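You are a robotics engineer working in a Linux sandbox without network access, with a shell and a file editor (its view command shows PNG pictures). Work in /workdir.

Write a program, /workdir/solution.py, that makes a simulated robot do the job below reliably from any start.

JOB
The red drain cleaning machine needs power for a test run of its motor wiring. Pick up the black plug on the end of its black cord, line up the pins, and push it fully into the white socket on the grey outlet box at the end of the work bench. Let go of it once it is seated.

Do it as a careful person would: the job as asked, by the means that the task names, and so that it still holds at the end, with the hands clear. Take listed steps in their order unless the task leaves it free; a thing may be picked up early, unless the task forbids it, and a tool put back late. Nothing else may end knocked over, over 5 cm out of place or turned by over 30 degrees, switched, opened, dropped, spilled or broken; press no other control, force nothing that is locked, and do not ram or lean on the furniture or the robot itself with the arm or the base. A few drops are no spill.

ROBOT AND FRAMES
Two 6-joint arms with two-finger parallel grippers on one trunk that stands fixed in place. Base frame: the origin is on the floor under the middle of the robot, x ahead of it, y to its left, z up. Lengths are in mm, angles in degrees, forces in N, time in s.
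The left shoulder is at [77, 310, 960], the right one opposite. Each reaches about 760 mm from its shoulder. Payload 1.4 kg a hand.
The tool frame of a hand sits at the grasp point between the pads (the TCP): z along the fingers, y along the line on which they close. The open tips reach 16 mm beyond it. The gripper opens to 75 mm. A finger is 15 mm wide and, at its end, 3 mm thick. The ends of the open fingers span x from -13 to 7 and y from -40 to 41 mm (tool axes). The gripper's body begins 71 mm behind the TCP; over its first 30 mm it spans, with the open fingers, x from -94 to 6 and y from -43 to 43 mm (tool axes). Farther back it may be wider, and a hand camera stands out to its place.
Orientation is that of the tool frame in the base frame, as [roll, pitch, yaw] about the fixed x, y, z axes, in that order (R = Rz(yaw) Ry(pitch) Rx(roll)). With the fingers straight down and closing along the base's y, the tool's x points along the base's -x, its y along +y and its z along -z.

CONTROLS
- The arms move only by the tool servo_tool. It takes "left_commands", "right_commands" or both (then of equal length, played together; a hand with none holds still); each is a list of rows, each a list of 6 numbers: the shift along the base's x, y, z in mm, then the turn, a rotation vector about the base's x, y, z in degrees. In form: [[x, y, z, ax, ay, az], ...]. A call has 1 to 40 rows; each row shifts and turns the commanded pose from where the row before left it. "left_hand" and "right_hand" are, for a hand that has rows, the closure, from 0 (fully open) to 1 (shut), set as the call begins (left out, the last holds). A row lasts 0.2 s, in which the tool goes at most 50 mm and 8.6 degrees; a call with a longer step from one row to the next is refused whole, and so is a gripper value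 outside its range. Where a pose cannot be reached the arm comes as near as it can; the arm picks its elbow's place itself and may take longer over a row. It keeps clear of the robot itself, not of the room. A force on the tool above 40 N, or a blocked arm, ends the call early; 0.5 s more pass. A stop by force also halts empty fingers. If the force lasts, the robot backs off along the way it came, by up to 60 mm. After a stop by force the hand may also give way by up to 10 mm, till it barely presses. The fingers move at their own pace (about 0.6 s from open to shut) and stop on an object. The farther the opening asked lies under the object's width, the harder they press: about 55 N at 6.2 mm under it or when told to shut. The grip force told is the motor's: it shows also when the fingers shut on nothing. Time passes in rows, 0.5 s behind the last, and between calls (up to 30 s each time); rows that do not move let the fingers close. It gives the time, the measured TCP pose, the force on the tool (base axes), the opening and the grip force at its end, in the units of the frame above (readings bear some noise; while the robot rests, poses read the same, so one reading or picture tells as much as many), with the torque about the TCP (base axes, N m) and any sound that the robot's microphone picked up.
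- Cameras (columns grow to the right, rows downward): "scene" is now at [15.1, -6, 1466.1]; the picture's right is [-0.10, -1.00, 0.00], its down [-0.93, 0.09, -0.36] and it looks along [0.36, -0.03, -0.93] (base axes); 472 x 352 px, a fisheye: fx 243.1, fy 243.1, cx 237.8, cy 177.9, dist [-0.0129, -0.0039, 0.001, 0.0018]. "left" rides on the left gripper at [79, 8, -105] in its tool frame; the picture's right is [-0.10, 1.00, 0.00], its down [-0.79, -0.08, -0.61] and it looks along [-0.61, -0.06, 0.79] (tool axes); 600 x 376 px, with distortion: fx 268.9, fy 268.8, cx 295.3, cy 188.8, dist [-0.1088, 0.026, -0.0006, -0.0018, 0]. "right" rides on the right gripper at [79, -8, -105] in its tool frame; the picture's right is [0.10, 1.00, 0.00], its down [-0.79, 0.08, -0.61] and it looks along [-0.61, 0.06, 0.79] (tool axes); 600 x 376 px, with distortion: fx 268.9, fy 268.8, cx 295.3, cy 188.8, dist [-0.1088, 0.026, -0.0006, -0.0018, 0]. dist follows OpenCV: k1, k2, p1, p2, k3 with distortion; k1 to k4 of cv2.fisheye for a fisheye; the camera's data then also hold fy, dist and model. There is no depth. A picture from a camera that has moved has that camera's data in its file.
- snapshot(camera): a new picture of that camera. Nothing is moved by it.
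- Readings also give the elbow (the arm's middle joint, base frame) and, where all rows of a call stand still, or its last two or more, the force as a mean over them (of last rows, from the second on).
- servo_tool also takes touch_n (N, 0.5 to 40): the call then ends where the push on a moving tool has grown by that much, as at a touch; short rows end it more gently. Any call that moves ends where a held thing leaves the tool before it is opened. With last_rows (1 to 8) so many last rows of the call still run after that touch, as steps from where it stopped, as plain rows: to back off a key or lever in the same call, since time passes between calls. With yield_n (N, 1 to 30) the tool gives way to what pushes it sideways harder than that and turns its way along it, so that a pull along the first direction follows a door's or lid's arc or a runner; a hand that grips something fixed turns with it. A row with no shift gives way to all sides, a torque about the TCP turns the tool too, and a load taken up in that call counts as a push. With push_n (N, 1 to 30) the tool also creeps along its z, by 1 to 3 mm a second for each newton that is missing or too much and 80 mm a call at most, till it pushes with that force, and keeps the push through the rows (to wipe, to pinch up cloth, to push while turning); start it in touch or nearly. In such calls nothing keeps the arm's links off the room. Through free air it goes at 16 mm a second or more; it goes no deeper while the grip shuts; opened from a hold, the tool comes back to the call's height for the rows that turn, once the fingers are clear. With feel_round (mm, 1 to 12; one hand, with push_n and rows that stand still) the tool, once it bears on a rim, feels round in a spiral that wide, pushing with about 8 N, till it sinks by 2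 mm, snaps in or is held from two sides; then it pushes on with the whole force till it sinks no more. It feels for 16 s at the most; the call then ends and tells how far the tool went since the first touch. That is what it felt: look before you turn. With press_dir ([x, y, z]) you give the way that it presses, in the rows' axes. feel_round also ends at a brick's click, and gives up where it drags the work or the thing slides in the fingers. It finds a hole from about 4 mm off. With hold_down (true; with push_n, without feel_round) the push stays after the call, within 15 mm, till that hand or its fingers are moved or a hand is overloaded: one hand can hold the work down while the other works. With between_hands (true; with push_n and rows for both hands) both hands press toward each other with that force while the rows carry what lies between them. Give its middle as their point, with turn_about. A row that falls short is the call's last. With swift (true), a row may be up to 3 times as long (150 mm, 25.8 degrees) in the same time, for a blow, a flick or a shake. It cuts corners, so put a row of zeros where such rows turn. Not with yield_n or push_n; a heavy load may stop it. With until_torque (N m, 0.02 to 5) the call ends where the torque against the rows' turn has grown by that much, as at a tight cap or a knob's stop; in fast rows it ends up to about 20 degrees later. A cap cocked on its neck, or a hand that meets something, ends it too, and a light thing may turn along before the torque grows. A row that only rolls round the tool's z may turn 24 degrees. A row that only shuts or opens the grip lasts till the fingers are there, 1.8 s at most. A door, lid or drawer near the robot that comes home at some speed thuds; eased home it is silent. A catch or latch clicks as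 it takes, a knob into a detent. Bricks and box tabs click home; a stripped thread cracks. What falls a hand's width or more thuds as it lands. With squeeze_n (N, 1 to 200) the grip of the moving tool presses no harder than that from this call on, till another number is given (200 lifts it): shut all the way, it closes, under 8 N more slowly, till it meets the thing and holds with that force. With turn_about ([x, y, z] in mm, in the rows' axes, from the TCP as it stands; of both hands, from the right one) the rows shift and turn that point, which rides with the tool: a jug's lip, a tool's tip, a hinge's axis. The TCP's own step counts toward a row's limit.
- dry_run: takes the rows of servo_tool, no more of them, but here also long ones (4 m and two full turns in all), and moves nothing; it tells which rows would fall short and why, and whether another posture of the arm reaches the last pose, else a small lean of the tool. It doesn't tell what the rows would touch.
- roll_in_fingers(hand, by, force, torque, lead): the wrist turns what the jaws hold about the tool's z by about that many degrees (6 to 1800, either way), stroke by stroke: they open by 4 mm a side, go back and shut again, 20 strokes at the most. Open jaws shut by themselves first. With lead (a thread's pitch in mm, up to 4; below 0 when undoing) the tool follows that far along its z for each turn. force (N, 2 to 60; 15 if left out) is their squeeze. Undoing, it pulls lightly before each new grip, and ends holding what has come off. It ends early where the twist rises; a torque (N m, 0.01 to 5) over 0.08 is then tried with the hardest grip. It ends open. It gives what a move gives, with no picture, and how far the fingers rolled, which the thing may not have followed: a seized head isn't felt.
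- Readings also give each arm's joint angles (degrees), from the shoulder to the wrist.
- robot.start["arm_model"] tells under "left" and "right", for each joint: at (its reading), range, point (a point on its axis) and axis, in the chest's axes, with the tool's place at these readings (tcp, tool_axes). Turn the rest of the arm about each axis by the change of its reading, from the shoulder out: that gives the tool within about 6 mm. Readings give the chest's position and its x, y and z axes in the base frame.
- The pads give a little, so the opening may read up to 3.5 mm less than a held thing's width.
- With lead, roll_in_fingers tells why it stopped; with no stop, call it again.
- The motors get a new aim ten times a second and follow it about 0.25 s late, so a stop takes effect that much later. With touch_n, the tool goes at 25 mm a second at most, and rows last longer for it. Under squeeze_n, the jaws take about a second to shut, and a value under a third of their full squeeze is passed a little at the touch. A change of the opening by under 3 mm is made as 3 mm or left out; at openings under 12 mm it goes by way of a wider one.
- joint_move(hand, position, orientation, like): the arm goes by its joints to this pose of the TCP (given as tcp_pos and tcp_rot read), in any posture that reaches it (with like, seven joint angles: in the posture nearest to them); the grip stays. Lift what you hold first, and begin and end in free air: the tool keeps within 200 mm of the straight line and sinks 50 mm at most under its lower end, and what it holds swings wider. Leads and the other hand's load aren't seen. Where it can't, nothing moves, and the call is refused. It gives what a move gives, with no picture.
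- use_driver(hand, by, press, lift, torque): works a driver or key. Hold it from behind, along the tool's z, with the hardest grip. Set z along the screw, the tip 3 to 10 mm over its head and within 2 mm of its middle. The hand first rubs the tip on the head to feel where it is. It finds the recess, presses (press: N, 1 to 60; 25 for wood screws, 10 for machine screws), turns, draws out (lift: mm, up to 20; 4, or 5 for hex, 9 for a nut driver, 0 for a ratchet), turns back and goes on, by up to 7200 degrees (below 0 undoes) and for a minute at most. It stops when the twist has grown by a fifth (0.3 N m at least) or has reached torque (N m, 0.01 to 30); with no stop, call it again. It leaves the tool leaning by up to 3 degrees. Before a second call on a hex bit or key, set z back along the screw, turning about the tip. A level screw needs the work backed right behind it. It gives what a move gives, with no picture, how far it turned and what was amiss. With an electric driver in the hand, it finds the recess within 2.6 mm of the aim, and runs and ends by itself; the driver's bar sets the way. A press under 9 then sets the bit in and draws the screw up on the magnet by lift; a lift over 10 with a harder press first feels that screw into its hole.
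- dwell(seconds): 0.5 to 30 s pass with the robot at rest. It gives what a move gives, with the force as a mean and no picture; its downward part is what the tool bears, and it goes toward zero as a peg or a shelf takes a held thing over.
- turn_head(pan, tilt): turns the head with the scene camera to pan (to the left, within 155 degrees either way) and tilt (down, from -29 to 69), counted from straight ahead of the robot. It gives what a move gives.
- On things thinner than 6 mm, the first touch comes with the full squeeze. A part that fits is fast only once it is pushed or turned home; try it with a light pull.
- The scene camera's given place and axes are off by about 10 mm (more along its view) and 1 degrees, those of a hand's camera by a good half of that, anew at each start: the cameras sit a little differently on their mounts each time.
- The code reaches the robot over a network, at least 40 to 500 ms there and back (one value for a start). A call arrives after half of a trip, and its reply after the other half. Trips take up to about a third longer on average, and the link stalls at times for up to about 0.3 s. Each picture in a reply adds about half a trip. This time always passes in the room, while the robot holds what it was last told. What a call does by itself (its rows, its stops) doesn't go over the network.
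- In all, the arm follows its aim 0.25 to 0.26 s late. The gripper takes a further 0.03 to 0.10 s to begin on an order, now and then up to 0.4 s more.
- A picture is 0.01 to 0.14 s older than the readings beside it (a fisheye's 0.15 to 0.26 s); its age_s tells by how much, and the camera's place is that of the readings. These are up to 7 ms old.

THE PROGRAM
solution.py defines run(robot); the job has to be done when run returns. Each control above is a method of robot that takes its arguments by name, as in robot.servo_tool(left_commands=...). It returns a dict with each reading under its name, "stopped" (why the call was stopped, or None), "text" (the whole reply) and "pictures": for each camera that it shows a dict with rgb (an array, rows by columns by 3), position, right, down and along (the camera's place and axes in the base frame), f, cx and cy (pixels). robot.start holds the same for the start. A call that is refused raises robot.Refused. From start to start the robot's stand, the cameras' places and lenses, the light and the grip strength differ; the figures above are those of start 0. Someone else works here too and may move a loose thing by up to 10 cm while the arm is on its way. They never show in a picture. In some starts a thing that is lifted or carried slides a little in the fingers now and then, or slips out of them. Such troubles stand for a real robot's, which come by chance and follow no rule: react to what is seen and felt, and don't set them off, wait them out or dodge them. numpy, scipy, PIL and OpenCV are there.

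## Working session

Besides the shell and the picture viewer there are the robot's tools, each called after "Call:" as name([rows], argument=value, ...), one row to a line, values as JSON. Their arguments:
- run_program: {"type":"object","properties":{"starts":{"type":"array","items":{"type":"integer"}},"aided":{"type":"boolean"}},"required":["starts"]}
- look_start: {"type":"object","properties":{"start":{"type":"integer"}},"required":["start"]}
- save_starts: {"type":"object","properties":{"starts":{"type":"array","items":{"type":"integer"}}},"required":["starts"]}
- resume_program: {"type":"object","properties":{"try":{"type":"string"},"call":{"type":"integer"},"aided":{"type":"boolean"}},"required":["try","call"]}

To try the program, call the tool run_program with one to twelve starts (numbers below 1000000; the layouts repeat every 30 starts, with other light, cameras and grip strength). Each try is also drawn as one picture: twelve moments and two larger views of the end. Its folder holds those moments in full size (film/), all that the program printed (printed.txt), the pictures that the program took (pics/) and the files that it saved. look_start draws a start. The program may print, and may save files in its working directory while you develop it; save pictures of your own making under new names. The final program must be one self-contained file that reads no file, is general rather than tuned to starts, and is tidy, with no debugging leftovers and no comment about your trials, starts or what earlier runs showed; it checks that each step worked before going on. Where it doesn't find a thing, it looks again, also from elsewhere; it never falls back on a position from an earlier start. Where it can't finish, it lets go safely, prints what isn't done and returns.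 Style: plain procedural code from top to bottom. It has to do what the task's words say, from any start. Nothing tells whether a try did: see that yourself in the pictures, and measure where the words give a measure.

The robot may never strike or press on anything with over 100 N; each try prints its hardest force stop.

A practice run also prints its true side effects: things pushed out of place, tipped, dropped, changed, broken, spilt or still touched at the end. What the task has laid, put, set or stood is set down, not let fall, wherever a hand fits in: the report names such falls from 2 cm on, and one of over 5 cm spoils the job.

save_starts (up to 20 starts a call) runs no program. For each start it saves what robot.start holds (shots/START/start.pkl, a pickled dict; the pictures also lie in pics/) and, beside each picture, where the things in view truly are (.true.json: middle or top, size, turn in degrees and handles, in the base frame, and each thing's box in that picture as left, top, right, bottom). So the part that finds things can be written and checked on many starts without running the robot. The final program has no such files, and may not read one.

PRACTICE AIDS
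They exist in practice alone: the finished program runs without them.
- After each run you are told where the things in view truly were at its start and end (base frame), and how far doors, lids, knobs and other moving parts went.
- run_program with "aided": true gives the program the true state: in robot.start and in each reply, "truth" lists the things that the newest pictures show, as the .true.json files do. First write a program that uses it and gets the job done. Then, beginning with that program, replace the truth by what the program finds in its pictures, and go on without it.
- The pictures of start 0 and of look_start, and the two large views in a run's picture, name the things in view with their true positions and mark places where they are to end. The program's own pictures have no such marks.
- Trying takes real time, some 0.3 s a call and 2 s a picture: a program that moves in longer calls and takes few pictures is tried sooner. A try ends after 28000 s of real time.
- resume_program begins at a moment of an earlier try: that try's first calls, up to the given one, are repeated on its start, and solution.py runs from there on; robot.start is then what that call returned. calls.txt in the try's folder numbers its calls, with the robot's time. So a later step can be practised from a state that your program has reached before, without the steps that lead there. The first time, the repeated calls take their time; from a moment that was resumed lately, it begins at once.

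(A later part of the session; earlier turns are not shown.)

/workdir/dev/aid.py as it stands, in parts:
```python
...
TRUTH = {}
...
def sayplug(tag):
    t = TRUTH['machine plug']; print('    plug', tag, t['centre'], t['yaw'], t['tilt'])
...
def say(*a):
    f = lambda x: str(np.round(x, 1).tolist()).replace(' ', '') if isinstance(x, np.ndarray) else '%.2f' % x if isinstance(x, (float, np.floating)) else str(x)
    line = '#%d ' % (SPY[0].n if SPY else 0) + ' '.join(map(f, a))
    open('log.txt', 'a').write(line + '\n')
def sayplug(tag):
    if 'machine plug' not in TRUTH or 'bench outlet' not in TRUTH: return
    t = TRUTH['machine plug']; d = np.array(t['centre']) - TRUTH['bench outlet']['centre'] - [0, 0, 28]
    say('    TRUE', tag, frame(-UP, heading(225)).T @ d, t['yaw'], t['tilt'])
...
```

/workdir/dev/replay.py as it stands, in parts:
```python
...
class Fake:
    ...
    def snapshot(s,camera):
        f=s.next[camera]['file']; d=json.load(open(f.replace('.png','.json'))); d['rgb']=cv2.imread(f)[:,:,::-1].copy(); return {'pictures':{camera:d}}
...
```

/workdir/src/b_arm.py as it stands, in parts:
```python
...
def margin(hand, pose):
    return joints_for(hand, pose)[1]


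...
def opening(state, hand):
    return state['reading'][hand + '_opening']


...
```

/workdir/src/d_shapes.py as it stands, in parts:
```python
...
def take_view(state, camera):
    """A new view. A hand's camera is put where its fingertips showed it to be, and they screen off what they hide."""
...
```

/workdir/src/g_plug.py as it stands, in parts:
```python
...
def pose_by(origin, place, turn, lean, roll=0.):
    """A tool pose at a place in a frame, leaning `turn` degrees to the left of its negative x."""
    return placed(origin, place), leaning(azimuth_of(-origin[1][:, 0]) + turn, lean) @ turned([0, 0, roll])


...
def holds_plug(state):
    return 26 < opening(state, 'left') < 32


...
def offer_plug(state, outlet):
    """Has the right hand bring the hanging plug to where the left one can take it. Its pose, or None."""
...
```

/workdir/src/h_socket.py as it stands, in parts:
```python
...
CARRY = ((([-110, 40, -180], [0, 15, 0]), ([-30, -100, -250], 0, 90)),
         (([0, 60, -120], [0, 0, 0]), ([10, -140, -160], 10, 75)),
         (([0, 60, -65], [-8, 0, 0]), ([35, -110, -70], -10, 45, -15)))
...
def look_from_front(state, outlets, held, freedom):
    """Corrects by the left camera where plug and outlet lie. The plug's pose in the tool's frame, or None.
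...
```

```bash
cd /workdir; cat src/g_plug.py src/h_socket.py
```

```text
# ---------------------------------------------------------------- taking the plug
# Places are given in frames like the outlet's: x to the bench's end, y away from the buttons, z down.

GRIP_LEAN = 64.         # degrees between the left fingers and the pins: clear of both the cord and the bench
GRIP = (np.array([0., 0., -21.]), turned([GRIP_LEAN, 0, 0]) @ turned([0, 0, 90]))    # the left tool in the plug's frame
HANG = (([-120, 80, -250], 10, 70), ([-85, 80, -285], 20, 105))     # the right hand's way to where the plug hangs free


def pose_by(origin, place, turn, lean, roll=0.):
    """A tool pose at a place in a frame, leaning `turn` degrees to the left of its negative x."""
    return placed(origin, place), leaning(azimuth_of(-origin[1][:, 0]) + turn, lean) @ turned([0, 0, roll])


def backed(pose, distance):
    return shifted(pose, -distance * pose[1][:, 2])


def holds_plug(state):
    return 26 < opening(state, 'left') < 32


def lead_cord(state, outlet, stages):
    """Moves the right hand through the stages. False as soon as it has lost the cord."""
    for stage in stages:
        if holds_cord(state):
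            move(state, step=15, right=pose_by(outlet, *stage))
    return holds_cord(state)


def twisted_plug(view, guess, twists):
    """The plug's pose near a guess, tried at several twists about its cord, and the share of its outline that fits."""
    finds = [locate(view, PLUG, nudged(guess, np.array([0, 0, 0, 0, 0, twist])), [12, 20, 12, 3, 6, 6], 30,
                    (-4, 4), (0.9, 0.96, 1.02, 1.08, 1.15)) for twist in twists]
    return max(zip(finds, twists), key=lambda pair: pair[0][1] - abs(pair[1]) / 500)[0]


def find_hanging_plug(state):
    """Looks for the hanging plug with the left hand, from several places if need be. Its pose, or None."""
    tool = tool_pose(state, 'right')
    arch = (tool[0], frame(-UP, -tool[1][:, 2]))
    guess = chain(arch, (np.array([-95., -25., 70.]), turned([0, 0, 8]) @ turned([0, 40, 0])))
    for place, lean in (([-110, 150, 70], 68), ([-110, 140, 130], 78), ([-110, 200, 50], 55)):
        move(state, left=pose_by(arch, place, -95, lean), widths={'left': 66}, rest=2)
        view = take_view(state, 'left')
        plug, share = locate(view, PLUG, guess, [60, 50, 60, 15, 30, 6], 130, range(-40, 41, 10), (0.8, 0.9, 1, 1.15))
        if share > 0.4:
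            plug, share = twisted_plug(view, plug, range(-45, 46, 15))
        say('hanging', share, placed(inverse(arch), plug[0]), turn_of(arch[1].T @ plug[1]), margin('left', chain(plug, GRIP)))
        if share > 0.55:
            return plug
    return None


def offer_plug(state, outlet):
    """Has the right hand bring the hanging plug to where the left one can take it. Its pose, or None."""
    for _ in range(3):
        plug = find_hanging_plug(state)
        if plug is None:
            return None
        short = max(8 - margin('left', chain(plug, GRIP)), 0)
        low = max(outlet[0][2] + 130 - plug[0][2], 0)
        if short == 0 and low == 0:
            return plug
        nearer = unit((shoulder('left') - plug[0]) * [1, 1, 0]) * min(2 * short + 15, 60) * (short > 0)
        move(state, step=12, right=shifted(state['aim']['right'], nearer + UP * min(low + 20, 60) * (low > 0)))
    return None


def plug_in_hand(view, tool, guess, spread=(3, 6, 6, 8, 3, 3)):
    """The plug's pose in the left tool's frame; None if it isn't seen there in a grip that will do."""
    plug, share = locate(view, PLUG, chain(tool, guess), spread, 20, ranges=(0.95, 1, 1.05))
    held = chain(inverse(tool), plug)
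    distance, angle = apart(inverse(held), GRIP)
    tips = placed(inverse(held), [7.6, 0, 15.5])[2]
    say('held', share, inverse(held)[0] - GRIP[0], turn_of(chain(GRIP, held)[1]), tips)
    return held if share > 0.45 and distance < 12 and angle < 15 and tips < -1 else None


def take_plug(state, outlet):
    """Closes the left hand on the hanging plug's sides. The plug's pose in the tool's frame, or None."""
    plug = offer_plug(state, outlet)
    if plug is None:
        return None
    for distance in (90, 40, 12, 0):
        goal = backed(chain(plug, GRIP), distance)
        if not (margin('left', goal) > 1 and move(state, step=20, left=goal)
                and steer(state, 'left', goal, within=1 + distance / 10, tries=3)):
            return None
        if distance:
            plug, share = twisted_plug(take_view(state, 'left'), plug, (-12, 0, 12))
            say('approach', distance, share, placed(inverse(outlet), plug[0]), turn_of(outlet[1].T @ plug[1]))
            sayplug('')
            if share < 0.45:
                return None
    set_opening(state, 'left', 0)
    sayplug(opening(state, 'left'))
    if not holds_plug(state):
        return None
    return plug_in_hand(take_view(state, 'left'), tool_pose(state, 'left'), inverse(GRIP))


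# ---------------------------------------------------------------- plugging in
# Each arm is a little off from its readings, so `outlets` keeps the outlet's pose as each hand sees it.

# The way to the outlet: the plug's place and turn, and the right hand's place, turn, lean and roll.
# The right hand leads the cord behind the box and ends looking at the socket from the side.
CARRY = ((([-110, 40, -180], [0, 15, 0]), ([-30, -100, -250], 0, 90)),
         (([0, 60, -120], [0, 0, 0]), ([10, -140, -160], 10, 75)),
         (([0, 60, -65], [-8, 0, 0]), ([35, -110, -70], -10, 45, -15)))
LAY_DOWN = (([20, -125, -60], 15, 45, -15), ([-5, -130, 25], 25, 40, -10))      # the right hand, with the cord
PUSH = (2, 4, 7, 10, 13, 16, 19, 21, 21, 21, 18, 15, 12, 9, 6, 3, 0, 0)         # N, row by row
PIN_LENGTH = 18.


def holding_at(outlet, held, place, turn=(0, 0, 0)):
    """The left tool's pose that brings the plug's face to a place by the outlet."""
    return chain(chain(outlet, (np.array(place, float), turned(turn))), inverse(held))


def plug_by_outlet(state, outlets, held):
    return chain(inverse(outlets['left']), chain(tool_pose(state, 'left'), held))


def carry_plug(state, outlets, held, stages):
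    """Moves both hands through the stages. False as soon as the left hand has lost the plug or is stopped."""
    for left, right in stages:
        goals = {'left': holding_at(outlets['left'], held, *left), 'right': pose_by(outlets['right'], *right)}
        if not any(holds_plug(state) and move(state, step=15, **goals) for _ in range(2)):
            return False
    return holds_plug(state)


def find_outlet(view, outlets, hand, window, spread=(15, 15, 15, 4, 4, 4)):
    seen, share = locate(view, OUTLET, outlets[hand], spread, window, (-4, 0, 4), (0.9, 0.95, 1, 1.05, 1.1))
    say('  box', hand, share, placed(inverse(outlets[hand]), seen[0]), turn_of(outlets[hand][1].T @ seen[1]))
    if share > 0.4:
        outlets[hand] = seen
    return share > 0.4


def look_from_front(state, outlets, held, freedom):
    """Corrects by the left camera where plug and outlet lie. The plug's pose in the tool's frame, or None.

    This camera is poor at leans toward itself: `freedom` (0 to 1) is how much say it has in those.
    """
    view, tool = take_view(state, 'left'), tool_pose(state, 'left')
    held = plug_in_hand(view, tool, held, [3, 0.1 + 2 * freedom, 6, 0.1 + 2 * freedom, 3, 0.1 + freedom])
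    if held is not None:
        view['screens'] += [(piece, chain(tool, held)) for piece in PLUG[:2]]
        find_outlet(view, outlets, 'left', 30, [6, 10, 6, 0.1 + 2 * freedom, 2, 0.1 + 2 * freedom])
    return held


def look_from_side(state, outlets, held, freedom):
    """Corrects by the right camera where the outlet lies for the left hand. True if plug and outlet were seen."""
    plug = plug_by_outlet(state, outlets, held)
    view = take_view(state, 'right')
    own = view['screens']
    view['screens'] = own + [(piece, chain(outlets['right'], plug)) for piece in PLUG[:2]]
    if not find_outlet(view, outlets, 'right', 50):
        return False
    guess = chain(outlets['right'], plug)
    view['screens'] = own + [(finger, chain(guess, inverse(held))) for finger in fingers(opening(state, 'left'))]
    shape = PLUG_AGAINST_LIGHT if plug[0][2] < -PIN_LENGTH else PLUG[:3]
    seen, share = locate(view, shape, guess, [0.3, 8, 2, 0.1 + 3 * freedom, 0.2, 0.2], 24)
    say('  side', share, plug[0], turn_of(plug[1]), '->', chain(inverse(outlets['right']), seen)[0], turn_of(outlets['right'][1].T @ seen[1]))
    sayplug('')
    if share > 0.45:
        outlets['left'] = chain(chain(chain(tool_pose(state, 'left'), held), inverse(seen)), outlets['right'])
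    return share > 0.45


def lined_up(state, outlets, held, aside, within):
    plug = plug_by_outlet(state, outlets, held)
    return np.linalg.norm(plug[0][:2] - aside) < within and np.linalg.norm(turn_of(plug[1])[:2]) < 2 * within


def line_up(state, outlets, held, aside):
    """Lowers the pins into their holes in steps, looking at each. The plug's pose in the tool's frame, or None."""
    move(state, step=10, left=holding_at(outlets['left'], held, [0, 0, -45]))
    for height, freedom, within, looks in ((45, 1, 10, 1), (28, 0.4, 2.5, 3), (7, 0, 1.3, 4)):
        for _ in range(looks):
            steer(state, 'left', holding_at(outlets['left'], held, [*aside, -height]), 0.5 + height / 40, 3, step=9)
            if freedom:
                held = look_from_front(state, outlets, held, freedom)
            if held is None or not holds_plug(state):
                return None
            if look_from_side(state, outlets, held, freedom) and lined_up(state, outlets, held, aside, within):
                break
    return held


def push_home(state, outlets, held, aside):
    """Sets the plug on the socket, pushes straight down and pulls lightly. True if the plug stays in."""
    steer(state, 'left', holding_at(outlets['left'], held, [*aside, -1]), within=0.6, tries=2, step=5)
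    tell(state, 'down')
    if not lined_up(state, outlets, held, aside, 3):
        return False
    follow(state, {'left': [loaded(state, 'left', state['aim']['left'], -force * UP) for force in PUSH]})
    tell(state, 'pushed')
    rest, height = state['aim']['left'], tool_pose(state, 'left')[0][2]
    move(state, step=10, rest=2, left=loaded(state, 'left', rest, 3.5 * UP))
    tell(state, 'pulled')
    fast = holds_plug(state) and tool_pose(state, 'left')[0][2] < height + 8
    return fast and move(state, step=10, left=rest)


def seat_plug(state, outlets, held):
    """Lines the plug up and pushes it home, trying round the spot if it won't go. True if it is fast."""
    if not find_outlet(take_view(state, 'left'), outlets, 'left', 70):
        return False
    for aside in ((0, 0), (0, 0), (0, 1.8), (0, -1.8), (1.8, 0), (-1.8, 0)):
        held = line_up(state, outlets, held, aside)
        if held is None:
            return False
        if push_home(state, outlets, held, aside):
            return True
    return False


def let_go_of_plug(state):
    """Opens the left hand and draws it straight back."""
    set_opening(state, 'left', 60)
    move(state, step=12, left=shifted(backed(state['aim']['left'], 60), 20 * UP))


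def sits_in_socket(state, outlets):
    """Looks with the open left hand, from several places if need be, whether the plug stands flush on the socket."""
    for distance, height in ((60, 25), (70, 50), (100, 35)):
        move(state, step=12, left=shifted(backed(chain(outlets['left'], GRIP), distance), height * UP))
        view = take_view(state, 'left')
        own = view['screens']
        view['screens'] = own + [(piece, outlets['left']) for piece in PLUG[:2]]
        if find_outlet(view, outlets, 'left', 30, [6, 3, 6, 1, 2, 1]):
            view['screens'] = own
            plug, share = locate(view, PLUG[:3], outlets['left'], [4, 0.5, 4, 0.5, 4, 0.5], 12)
            say('sits', share, placed(inverse(outlets['left']), plug[0]), apart(plug, outlets['left'])[1])
            if share > 0.5 and np.less(apart(plug, outlets['left']), [2.5, 4]).all():
                return True
    return False
```

```bash
cd /workdir; cat src/z_run.py dev/aid.py dev/full.sh dev/mk.sh dev/l.sh dev/replay.py dev/m20.py; ls dev runs
```

```text
# ---------------------------------------------------------------- the job

def park(state):
    move(state, widths={hand: 75 for hand in HANDS}, **PARKED)


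def get_ready(state):
    """Parks the hands and measures their cameras, against another background if need be."""
    park(state)
    for hand in HANDS:
        for azimuth, lean in ((0, 35), (-30 * SIDE[hand], 0), (30 * SIDE[hand], 25)):
            if find_mount(state, hand):
                break
            move(state, **{hand: (PARKED[hand][0], leaning(azimuth, lean))})
        else:
            state['mount'][hand] = (np.zeros(3), np.eye(3))


def take_back(state, outlets, held, taken):
    """Leaves the outlet, and lets the plug hang from the right hand again or else sets it on the bench."""
    if holds_plug(state):
        move(state, step=10, left=shifted(tool_pose(state, 'left'), 40 * UP))
    if carry_plug(state, outlets, held, CARRY[::-1]):
        move(state, step=15, **taken)
        if not holds_cord(state):
            move(state, step=12, left=holding_at(outlets['left'], held, [-140, 70, 15]))
            press(state, 'left', -UP, 3)
        let_go_of_plug(state)
    else:
        let_go_of_plug(state)
        move(state, left=PARKED['left'])
        height = tool_pose(state, 'right')[0][2] - outlets['right'][0][2]
        lead_cord(state, outlets['right'], [right for _, right in CARRY[::-1] if -right[0][2] > height + 20] + [HANG[-1]])


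def plug_in(state, outlet):
    """Takes the hanging plug and seats it, starting over while the right hand has the cord. True once it is in."""
    for _ in range(2):
        if not holds_cord(state):
            return False
        held = take_plug(state, outlet)
        if held is None:
            let_go_of_plug(state)
            continue
        outlets, taken = {hand: outlet for hand in HANDS}, dict(state['aim'])
        if carry_plug(state, outlets, held, CARRY) and seat_plug(state, outlets, held):
            let_go_of_plug(state)
            if sits_in_socket(state, outlets):
                lead_cord(state, outlets['right'], LAY_DOWN)
                let_go_of_cord(state)
                return sits_in_socket(state, outlets)
        say('take back', opening(state, 'left'), opening(state, 'right'))
        take_back(state, outlets, held, taken)
    return False


def do_job(state):
    """What is left undone, or None."""
    get_ready(state)
    undone = None
    for _ in range(2):
        park(state)
        outlet, cord = survey(state)
        if outlet is None or cord is None:
            undone = 'the outlet or the cord was not found'
            continue
        grip = pick_up_cord(state, cord)
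        if grip is None:
            undone = 'the cord could not be picked up'
        elif lead_cord(state, outlet, HANG) and plug_in(state, outlet):
            return None
        else:
            undone = 'the plug could not be seated'
            move(state, left=PARKED['left'])
            if lead_cord(state, outlet, HANG[:1]):
                move(state, step=15, right=raised(grip, 170))
                move(state, step=10, right=shifted(grip, 8 * UP))
        say(undone, opening(state, 'left'), opening(state, 'right'))
        sayplug('')
        let_go_of_cord(state)
    return undone


def run(robot):
    robot = Spy(robot); SPY.append(robot)  # dev
    state = begin(robot)
    undone = do_job(state)
    park(state)
    take_view(state, 'scene'); sayplug('end'); save(state)  # dev
    print('The plug is seated in the socket.' if undone is None else f'The plug is not in the socket: {undone}.')
import pickle
TRUTH = {}
LOG = []
def note(rep):
    for t in rep.get('truth', []) or []: TRUTH[t['name']] = t
class Spy:
    def __init__(s, robot): s.r = robot; s.start = robot.start; s.Refused = robot.Refused; s.n = 0; note(robot.start)
    def __getattr__(s, name):
        def call(**kw):
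            rep = getattr(s.r, name)(**kw); s.n += 1; note(rep); s.last = rep
            LOG.append((name, kw, {k: v for k, v in rep.items() if k != 'pictures'}))
            return rep
        return call
def show(state, tag, hand, goal=None):
    r = state['reading']; p = tool_pose(state, hand); goal = goal or state['aim'][hand]
    print('#%d' % state['robot'].n, tag, hand, np.round(p[0], 1), 'err', np.round(p[0]-goal[0], 1), np.round(turn_of(p[1]@goal[1].T), 1), 'm', round(margin(hand, goal)), r['stopped'], 'F', r[hand+'_wrist_force'], 'o', r[hand+'_opening'])
def vec(p): return '%s %s' % (np.round(p[0], 1), np.round(turn_of(p[1]), 1))
def sayplug(tag):
    t = TRUTH['machine plug']; print('    plug', tag, t['centre'], t['yaw'], t['tilt'])
def grip_in_plug(theta, back=20., side=0.):
    s, c = np.sin(np.radians(theta)), np.cos(np.radians(theta))
    return np.array([0, side, -back]), frame([0, -s, c], np.array([0, c, s]))
def save(state, name='state.pkl', **kw):
    pickle.dump(({k: v for k, v in state.items() if k != 'robot'}, kw, LOG), open(name, 'wb'))
np.set_printoptions(suppress=True, linewidth=200)
SPY = []
def say(*a):
    f = lambda x: str(np.round(x, 1).tolist()).replace(' ', '') if isinstance(x, np.ndarray) else '%.2f' % x if isinstance(x, (float, np.floating)) else str(x)
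    line = '#%d ' % (SPY[0].n if SPY else 0) + ' '.join(map(f, a))
    open('log.txt', 'a').write(line + '\n')
def sayplug(tag):
    if 'machine plug' not in TRUTH or 'bench outlet' not in TRUTH: return
    t = TRUTH['machine plug']; d = np.array(t['centre']) - TRUTH['bench outlet']['centre'] - [0, 0, 28]
    say('    TRUE', tag, frame(-UP, heading(225)).T @ d, t['yaw'], t['tilt'])
def tell(st, tag, hand='left'):
    B = frame(-UP, heading(225)); r = st['reading']; t = r['text']
    say(tag, 'pos', B.T @ tool_pose(st, hand)[0], 'F', B.T @ r[hand + '_wrist_force'], r['stopped'], [l for l in t.split('\n') if 'heard' in l or 'went' in l]); sayplug('')
def tell(st, tag, hand='left'):
    B = frame(-UP, heading(225)); r = st['reading']; t = r['text']; p = tool_pose(st, hand)
    say(tag, 'pos', B.T @ p[0], 'rot', turn_of(B.T @ p[1] @ GRIP[1].T), 'F', B.T @ r[hand + '_wrist_force'], r['stopped'] or '', [l for l in t.split('\n') if 'heard' in l or 'went' in l] or ''); sayplug('')
#!/bin/sh
cd /workdir; cat src/[a-y]_*.py dev/aid.py src/z_run.py > solution.py
#!/bin/sh
cd /workdir; cat src/[a-y]_*.py dev/aid.py > solution.py
if [ -n "$2" ]; then python3 dev/emb.py $2 >> solution.py; fi
cat dev/$1.py >> solution.py
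#!/bin/sh
for f in /workdir/runs/$1*/log.txt; do echo "== $f"; cat $f | tr '\n' '|' | sed 's/|#[0-9]* *TRUE/ T/g' | tr '|' '\n'; done
exec(open('/workdir/dev/base.py').read())
OUT=[]
def say(*a):
    f = lambda x: str(np.round(x, 1).tolist()).replace(' ', '') if isinstance(x, np.ndarray) else '%.2f' % x if isinstance(x, (float, np.floating)) else str(x)
    OUT.append(' '.join(map(f,a)))
def sayplug(*a): pass
def tell(*a): pass
def shots(run):
    """snapshots of a run: dicts with call, camera, file, reading, truth"""
    st,kw,log=pickle.load(open('/workdir/runs/%s/state.pkl'%run,'rb'))
    fs=[f for f in sorted(glob.glob('/workdir/runs/%s/pics/*.png'%run)) if not f.split('/')[-1].startswith('000')]
    out=[]; reading=None; truth={}; i=0
    for n,(name,k,rep) in enumerate(log):
        for t in rep.get('truth',[]) or []: truth[t['name']]=t
        if name=='snapshot':
            while k['camera'] not in fs[i]: i+=1
            out.append(dict(call=n+1,camera=k['camera'],file=fs[i],reading=reading,truth=dict(truth))); i+=1
        elif name=='servo_tool': reading=rep
    return st,out
B=frame(-UP,heading(225))
def true_rel(s):
    t=s['truth']['machine plug']; return B.T@(np.array(t['centre'])-s['truth']['bench outlet']['centre']-[0,0,28]), t['yaw']+135, t['tilt']
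class Fake:
    def __init__(s): s.next={}
    def snapshot(s,camera):
        f=s.next[camera]['file']; d=json.load(open(f.replace('.png','.json'))); d['rgb']=cv2.imread(f)[:,:,::-1].copy(); return {'pictures':{camera:d}}
def at(st,*ss):
    st['robot']=st.get('robot') or Fake()
    for s in ss: st['robot'].next[s['camera']]=s
    st['reading']=ss[0]['reading']; return st
def view_at(st,s):
    v=take_view(at(st,s),s['camera']); v['name']=s['file']; return v
import pickle,glob,sys,numpy as np
for f in sorted(glob.glob('runs/%s*/state.pkl'%sys.argv[1])):
    st,kw,log=pickle.load(open(f,'rb')); seen={}
    for n,(name,k,rep) in enumerate(log):
        for t in rep.get('truth',[]) or []:
            if 'centre' in t:
                e=(t['centre'],t.get('yaw'))
                L=seen.setdefault(t['name'],[])
                if not L or np.abs(np.subtract(L[-1][1],e[0])).max()>1.5 or abs((L[-1][2] or 0)-(e[1] or 0))>1.5: L.append((n+1,*e))
    print(f.split('/')[1], {k:v for k,v in seen.items() if len(v)>1 and k not in('machine plug','machine cord')})
if len(sys.argv)>2: print({k:v[0] for k,v in seen.items()})
dev:
aid.py
base.py
box.pkl
cam.py
coll.py
count
crop.py
e1.py
e10.py
e11.py
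e12.py
e13.py
e14.py
e15.py
e16.py
e17.py
e18.py
e19.py
e2.py
e20.py
e21.py
e22.py
e3.py
e4.py
e5.py
e6.py
e7.py
e8.py
e9.py
emb.py
full.sh
kin.py
l.sh
lg.py
lib.py
m1.py
m10.py
m11.py
m12.py
m13.py
m14.py
m15.py
m16.py
m17.py
m18.py
m19.py
m2.py
m20.py
m3.py
m4.py
m5.py
m6.py
m7.py
m8.py
m9.py
mk.sh
old
replay.py
s58.pkl
sheet.py
vik.py
vis.py

runs:
002_start1
004_start3
005_start1
006_start2
007_start0
008_start0
009_start0
010_start1
011_start2
012_start1
013_start1
014_start1
015_start1
016_start1
017_start1
018_start1
019_start4
019_start7
020_start4
020_start5
021_start10
021_start11
021_start12
021_start13
021_start8
021_start9
022_start0
022_start3
023_start0
023_start3
023_start5
023_start6
024_start0
024_start5
025_start5
026_start5
027_start5
028_start5
029_start5
030_start0
030_start3
030_start6
031_start0
032_start0
033_start0
033_start1
033_start2
033_start7
034_start0
034_start1
034_start14
034_start15
034_start16
034_start17
034_start2
034_start7
035_start1
036_start1
036_start14
036_start16
```

```bash
cd /workdir; cat dev/base.py; cat > dev/m21.py <<'E'
exec(open('/workdir/dev/replay.py').read())
for xy in ((585,-129),(479,-94),(514,-129),(549,-94)):
    row=[]
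    for st in (CARRY[-1][1], ([20,-125,-60],15,45,-15), ([-5,-130,25],25,40,-10),([20,-125,-60],5,45,-15), ([-5,-130,25],10,40,-10),([20,-125,-60],0,45,-15), ([-5,-130,25],5,40,-10),([-5,-130,25],0,40,-10)):
        ms=[margin('right',pose_by((np.array([xy[0]+dx,xy[1]+dy,817.]),B),*st)) for dx in(-35,0,35) for dy in(-35,0,35)]
        row.append('%d/%d'%(ms[4],min(ms)))
    print(xy,row)
E
python3 dev/m21.py; dev/l.sh 034_start15
```

```text
import glob as _g
for _f in sorted(_g.glob('/workdir/src/*.py')): exec(compile(open(_f).read(), _f, 'exec'))
exec(open('/workdir/dev/vis.py').read())
np.set_printoptions(suppress=True, linewidth=170, precision=2)
(585, -129) ['32/14', '3/-15', '-16/-35', '12/-5', '-2/-20', '16/-1', '1/-16', '4/-13']
(479, -94) ['67/57', '52/37', '36/18', '58/46', '49/30', '61/49', '53/33', '56/36']
(514, -129) ['65/48', '37/18', '18/0', '47/28', '32/14', '51/33', '36/18', '39/21']
(549, -94) ['48/29', '21/3', '1/-16', '30/12', '14/-3', '34/16', '18/0', '21/2']
== /workdir/runs/034_start15/log.txt
#10 bench plug 0.80 [-6.4,-13.6,2.3] T  [-188.8,109.6,62.0] 135.00 90
#14 aside -6.00 0.45
#17 cord 7.70 T  [-189.5,107.5,62.0] 129.00 90
#22 hanging 0.82 [-80.2,-23.8,61.2] [-2.1,43.2,16.7] 28.36
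#24 approach 90 0.82 [-181.9,97.7,-204.4] [4.9,42.2,-1.5] T  [-212.1,108.9,-187.0] -128.00 49
#26 approach 40 0.88 [-177.5,98.7,-203.0] [7.8,42.0,-0.9] T  [-211.4,108.2,-187.0] -128.00 49
#29 approach 12 0.90 [-176.5,99.2,-203.3] [9.9,42.0,-1.6] T  [-211.4,108.2,-186.0] -128.00 49 T 29.30 [-212.8,108.2,-185.0] -127.00 48
#34 held 0.85 [1.0,-1.4,0.1] [-0.3,-0.7,1.4] -7.30
#38   box left 0.69 [21.0,-10.7,-19.6] [5.1,-2.9,4.5]
#42 held 0.82 [1.8,-1.1,0.3] [-2.6,0.0,0.7] -7.60
#42   box left 0.69 [-3.4,-0.7,0.6] [-1.2,-0.5,-0.5]
#43   box right 0.64 [9.9,-6.2,3.2] [0.6,2.0,0.5]
#43   side 0.87 [2.9,1.9,-46.4] [-0.9,0.9,0.1] -> [2.9,6.2,-46.7] [-1.8,0.9,0.1] T  [2.1,3.5,-47.0] -133.00 3
#47 held 0.81 [1.8,-1.0,0.4] [-2.3,-0.0,0.7] -7.42
#47   box left 0.68 [0.2,5.8,1.1] [-0.9,0.0,0.1]
#48   box right 0.61 [-0.4,0.6,-0.0] [0.0,-0.1,-0.3]
#48   side 0.73 [-0.6,-6.4,-29.6] [1.4,-0.2,-0.3] -> [-0.6,-3.9,-30.2] [1.1,-0.2,-0.2] T  [-1.4,-4.2,-29.0] -133.00 1
#52 held 0.80 [1.8,-0.9,-0.1] [-2.3,-0.1,0.8] -7.97
#52   box left 0.63 [0.3,2.4,-0.6] [-0.3,-0.1,0.2]
#53   box right 0.62 [-0.3,0.4,0.3] [-0.1,-0.2,-0.1]
#53   side 0.75 [-0.6,-2.6,-27.7] [0.6,0.1,-0.1] -> [-0.6,0.0,-28.3] [0.3,0.1,-0.1] T  [-1.4,-1.4,-28.0] -134.00 1
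#57   box right 0.57 [0.8,-0.3,-0.1] [0.5,0.1,-0.4]
#57   side 0.70 [1.5,1.4,-2.8] [-0.0,0.4,0.6] -> [1.5,-1.7,-4.3] [-0.0,0.4,0.6] T  [-1.4,-1.4,-2.0] -134.00 2
#61   box right 0.58 [-0.6,0.5,0.4] [-0.2,-0.1,-0.2]
#61   side 0.83 [-2.2,-2.0,-10.2] [0.7,-0.3,-0.4] -> [-2.2,-2.4,-9.2] [0.7,-0.3,-0.4] T  [-4.2,-1.4,-7.0] -133.00 1
#64   box right 0.58 [0.5,-0.1,-0.1] [0.1,0.0,0.0]
#64   side 0.93 [-0.2,-0.5,-6.8] [0.1,0.1,0.2] -> [-0.3,-0.6,-7.2] [0.1,0.1,0.1] T  [-2.1,0.7,-5.0] -134.00 2
#66 down pos [-313.2,-459.3,-846.7] rot [6.4,-3.5,2.7] F [-0.9,7.1,-1.3]   T  [-2.8,1.4,-1.0] -133.00 2
#67 pushed pos [-313.5,-461.5,-847.6] rot [6.6,-3.8,2.9] F [-0.6,10.1,-3.6]   T  [-3.5,-0.7,-2.0] -134.00 2
#68 pulled pos [-315.4,-469.7,-860.7] rot [9.8,-4.5,2.8] F [-1.9,-0.1,0.1]   T  [-4.9,-9.2,-12.0] -134.00 2
#73 held 0.83 [1.5,-0.5,0.8] [-2.5,0.0,0.7] -7.04
#73   box left 0.69 [-1.9,-1.6,-4.5] [-0.2,-0.1,-0.4]
#74   box right 0.63 [-1.8,0.5,0.3] [-0.6,-0.0,0.5]
#74   side 0.78 [2.5,0.1,-42.5] [0.1,0.3,0.4] -> [2.4,4.7,-43.3] [-0.2,0.3,0.4] T  [1.4,2.8,-43.0] -134.00 2
#78 held 0.85 [1.4,-0.2,0.2] [-2.6,-0.2,0.7] -7.68
#78   box left 0.69 [1.7,5.6,1.8] [-0.5,0.0,0.1]
#79   box right 0.62 [-0.1,0.2,0.3] [-0.0,-0.1,-0.1]
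#79   side 0.72 [-1.3,-5.3,-30.3] [0.1,-0.6,-0.3] -> [-1.3,-1.7,-31.1] [-0.1,-0.6,-0.3] T  [-1.4,-2.8,-30.0] -133.00 2
#83   box right 0.56 [1.5,-0.3,-0.6] [0.6,0.3,-0.6]
#83   side 0.62 [-0.1,1.9,-4.9] [-0.9,0.2,-0.2] -> [-0.2,-2.9,-7.8] [-0.9,0.2,-0.2] T  [-3.5,-0.7,-4.0] -133.00 3
#87   box right 0.56 [-0.1,0.1,0.1] [0.0,0.0,-0.1]
#87   side 0.82 [-0.6,0.4,-4.7] [0.6,0.2,0.0] -> [-0.6,-0.1,-4.4] [0.6,0.2,0.0] T  [-3.5,2.1,-1.0] -133.00 1
#89 down pos [-314.0,-459.4,-846.4] rot [6.4,-3.4,2.5] F [-1.8,5.8,-2.4]   T  [-3.5,0.7,0.0] -133.00 2
#90 pushed pos [-313.7,-460.5,-846.2] rot [6.1,-3.7,2.6] F [-1.4,8.1,-2.9]   T  [-3.5,0.7,0.0] -133.00 2
#91 pulled pos [-315.5,-470.4,-865.3] rot [10.2,-4.4,2.3] F [-2.1,3.1,0.4]   T  [-4.2,-9.9,-17.0] -133.00 2
#96 held 0.77 [1.6,-0.3,0.6] [-2.5,-0.0,0.4] -7.27
#96   box left 0.69 [-1.1,-2.2,-4.8] [-0.1,0.1,-0.1]
#97   box right 0.66 [-0.0,-1.0,-0.6] [-0.4,0.2,1.1]
#97   side 0.76 [1.5,4.3,-39.5] [0.2,0.1,0.0] -> [1.5,9.1,-39.7] [-1.2,0.1,0.0] T  [0.7,6.4,-39.0] -134.00 2
#101 held 0.83 [1.7,-0.5,0.2] [-2.1,-0.1,0.3] -7.56
#101   box left 0.68 [0.6,6.2,0.8] [-1.4,-0.1,0.2]
#102   box right 0.61 [-1.0,1.0,0.8] [-0.0,-0.4,-0.4]
#102   side 0.73 [-0.7,-4.0,-29.6] [1.8,-0.0,-0.3] -> [-0.7,-1.0,-30.3] [1.3,0.0,-0.3] T  [-1.4,-1.4,-29.0] -134.00 0
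#106 held 0.80 [1.8,-0.3,0.6] [-2.4,0.1,0.5] -7.25
#106   box left 0.65 [0.2,3.4,-1.1] [-0.5,0.2,0.3]
#107   box right 0.61 [0.2,-0.2,-0.2] [-0.0,0.1,0.1]
#107   side 0.72 [0.1,-1.3,-25.8] [0.3,0.3,0.3] -> [0.1,2.1,-26.5] [0.1,0.3,0.4] T  [-0.7,0.7,-26.0] -134.00 2
#111   box right 0.59 [0.8,-0.2,-0.1] [0.2,0.1,-0.5]
#111   side 0.63 [-0.1,1.2,-6.6] [0.1,-0.1,-0.1] -> [-0.1,-2.5,-8.7] [0.1,-0.1,-0.1] T  [-2.8,-1.4,-6.0] -134.00 2
#115   box right 0.61 [-0.8,0.3,0.4] [-0.1,-0.2,0.1]
#115   side 0.94 [0.3,1.6,-7.9] [0.2,-0.1,0.1] -> [0.3,2.2,-6.6] [0.2,-0.1,0.2] T  [-1.4,2.8,-4.0] -134.00 2
#117 down pos [-314.4,-459.8,-846.2] rot [6.9,-3.3,3.2] F [-2.3,2.4,-2.3]   T  [-3.5,0.7,0.0] -134.00 1
#118 pushed pos [-314.2,-459.4,-846.2] rot [7.7,-3.6,3.5] F [-1.0,1.0,-2.5]   T  [-3.5,0.7,0.0] -134.00 1
#119 pulled pos [-315.8,-467.0,-861.0] rot [10.5,-3.9,3.3] F [-2.4,2.4,0.6]   T  [-4.9,-6.4,-13.0] -134.00 2
#123 held 0.80 [1.8,-0.5,0.6] [-2.9,-0.0,0.5] -7.28
#123   box left 0.69 [-1.7,-0.9,-3.2] [-0.1,-0.1,-0.3]
#124   box right 0.66 [-0.5,-0.0,0.1] [-0.2,0.2,0.6]
#124   side 0.78 [1.5,-0.7,-43.0] [-0.3,-0.1,0.3] -> [1.5,4.0,-43.6] [-2.0,-0.1,0.3] T  [0.7,2.1,-43.0] -134.00 2
#128 held 0.85 [1.9,-0.3,0.0] [-3.5,0.3,0.6] -8.00
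#128   box left 0.67 [0.9,7.4,1.7] [-1.7,-0.0,0.1]
#129   box right 0.64 [2.0,-1.5,-1.5] [0.4,0.4,0.2]
#129   side 0.72 [-0.1,-9.0,-29.4] [1.7,0.6,0.0] -> [-0.2,-5.4,-29.3] [1.2,0.6,0.0] T  [-1.4,-7.1,-29.0] -135.00 2
#133 held 0.82 [2.0,-0.1,0.2] [-3.5,0.3,0.8] -7.85
#133   box left 0.63 [0.3,3.5,-1.5] [-0.6,0.0,0.1]
#134   box right 0.63 [-2.6,2.5,1.8] [-0.4,-0.7,-0.5]
#134   side 0.75 [-0.9,-4.4,-27.1] [0.5,-0.0,-0.3] -> [-0.9,-1.0,-28.1] [-0.6,0.0,-0.3] T  [-1.4,-2.8,-27.0] -134.00 3
#137   box right 0.60 [3.1,-2.2,-1.8] [0.7,0.8,-0.1]
#137   side 0.59 [0.0,-1.9,-6.9] [0.3,-0.1,-0.1] -> [-0.0,-6.2,-9.7] [0.3,-0.1,-0.1] T  [-2.1,-4.9,-8.0] -134.00 2
#141   box right 0.61 [-3.6,3.0,2.5] [-0.5,-0.8,-0.7]
#141   side 0.98 [1.1,-1.7,-6.7] [-0.1,0.2,0.3] -> [1.1,-1.6,-5.2] [-0.1,0.2,0.3] T  [-0.7,-0.7,-3.0] -135.00 2
#143 down pos [-312.0,-461.3,-847.9] rot [8.2,-3.7,3.1] F [0.8,10.1,-3.5]   T  [-0.7,-2.1,-2.0] -135.00 2
#144 pushed pos [-311.9,-460.0,-846.7] rot [8.6,-3.9,3.0] F [1.1,16.3,-4.4]  ['heard: snap'] T  [-0.7,-0.7,0.0] -135.00 1
#145 pulled pos [-312.3,-460.7,-848.7] rot [8.5,-4.2,3.0] F [0.8,11.6,-1.4]   T  [-0.7,-0.7,0.0] -135.00 1
#150   box left 0.68 [-2.5,-0.7,-5.6] [-0.1,0.2,-0.1]
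#150 sits 0.70 [0.1,-0.2,0.1] 0.57
#156   box left 0.73 [-0.8,0.8,0.1] [-0.6,-0.1,-0.4]
#156 sits 0.58 [-0.2,-0.1,-0.4] 0.79 T end [0.0,0.0,0.0] -135.00 0
```

```bash
cd /workdir; python3 - <<'E'
import re
def sub(f,a,b):
    s=open(f).read(); assert a in s,(f,a); open(f,'w').write(s.replace(a,b))
sub('src/h_socket.py',"LAY_DOWN = (([20, -125, -60], 15, 45, -15), ([-5, -130, 25], 25, 40, -10))  ","LAY_DOWN = (([20, -120, -60], 0, 45, -15), ([0, -122, 25], 5, 45, -10))  ")
sub('src/h_socket.py',"if share > 0.5 and np.less","if share > 0.4 and np.less")
sub('src/h_socket.py',"""                held = look_from_front(state, outlets, held, freedom)
""","""                held = look_from_front(state, outlets, held, freedom)
            if not freedom: take_view(state, 'left')  # dev
""")
sub('src/h_socket.py',"""            return False
    return holds_plug(state)""","""            return False
        peek(state, 'carried')  # dev
    return holds_plug(state)""")
sub('src/g_plug.py',"""    plug = offer_plug(state, outlet)
""","""    peek(state, 'hung')  # dev
    plug = offer_plug(state, outlet)
    peek(state, 'offered')  # dev
""")
sub('src/g_plug.py',"""    sayplug(opening(state, 'left'))
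""","""    sayplug(opening(state, 'left'))
    peek(state, 'taken')  # dev
""")
open('dev/aid.py','a').write('''def peek(state, tag):
    state['robot'].snapshot(camera='scene')
    for name, t in TRUTH.items():
        if 'dish' in name: say('    dish', tag, t['centre'], t['yaw'], t.get('tilt'))
''')
E
dev/full.sh; python3 dev/m20.py 034 x | tail -3
```

```text
034_start2 {'steel parts dish': [(7, [721.0, 276.0, 777.0], -135.0), (36, [716.0, 269.0, 777.0], -150.0)]}
034_start7 {}
{'machine plug': (1, [605.0, 118.0, 772.0], 135.0), 'bench outlet': (1, [549.0, -94.0, 806.0], -135.0), 'outlet test button': (7, [569.0, -114.0, 808.0], None), 'outlet reset button': (7, [581.0, -125.0, 808.0], None), 'new motor box cover': (7, [766.0, -17.0, 862.0], -135.0), 'machine cord': (7, [791.0, 272.0, 846.0], None), 'steel parts dish': (7, [757.0, 311.0, 777.0], -135.0), 'new motor pulley': (7, [750.0, -190.0, 835.0], None), 'new motor': (7, [829.0, -85.0, 838.0], -135.0), 'spanner': (8, [937.0, 46.0, 764.0], -51.0), 'new motor direction switch': (24, [795.0, -38.0, 909.0], None), 'new motor reset button': (24, [898.0, -22.0, 885.0], None), 'new motor cord locknut': (40, [745.0, -71.0, 859.0], None), 'new motor hose barb': (40, [801.0, 8.0, 801.0], None)}
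```

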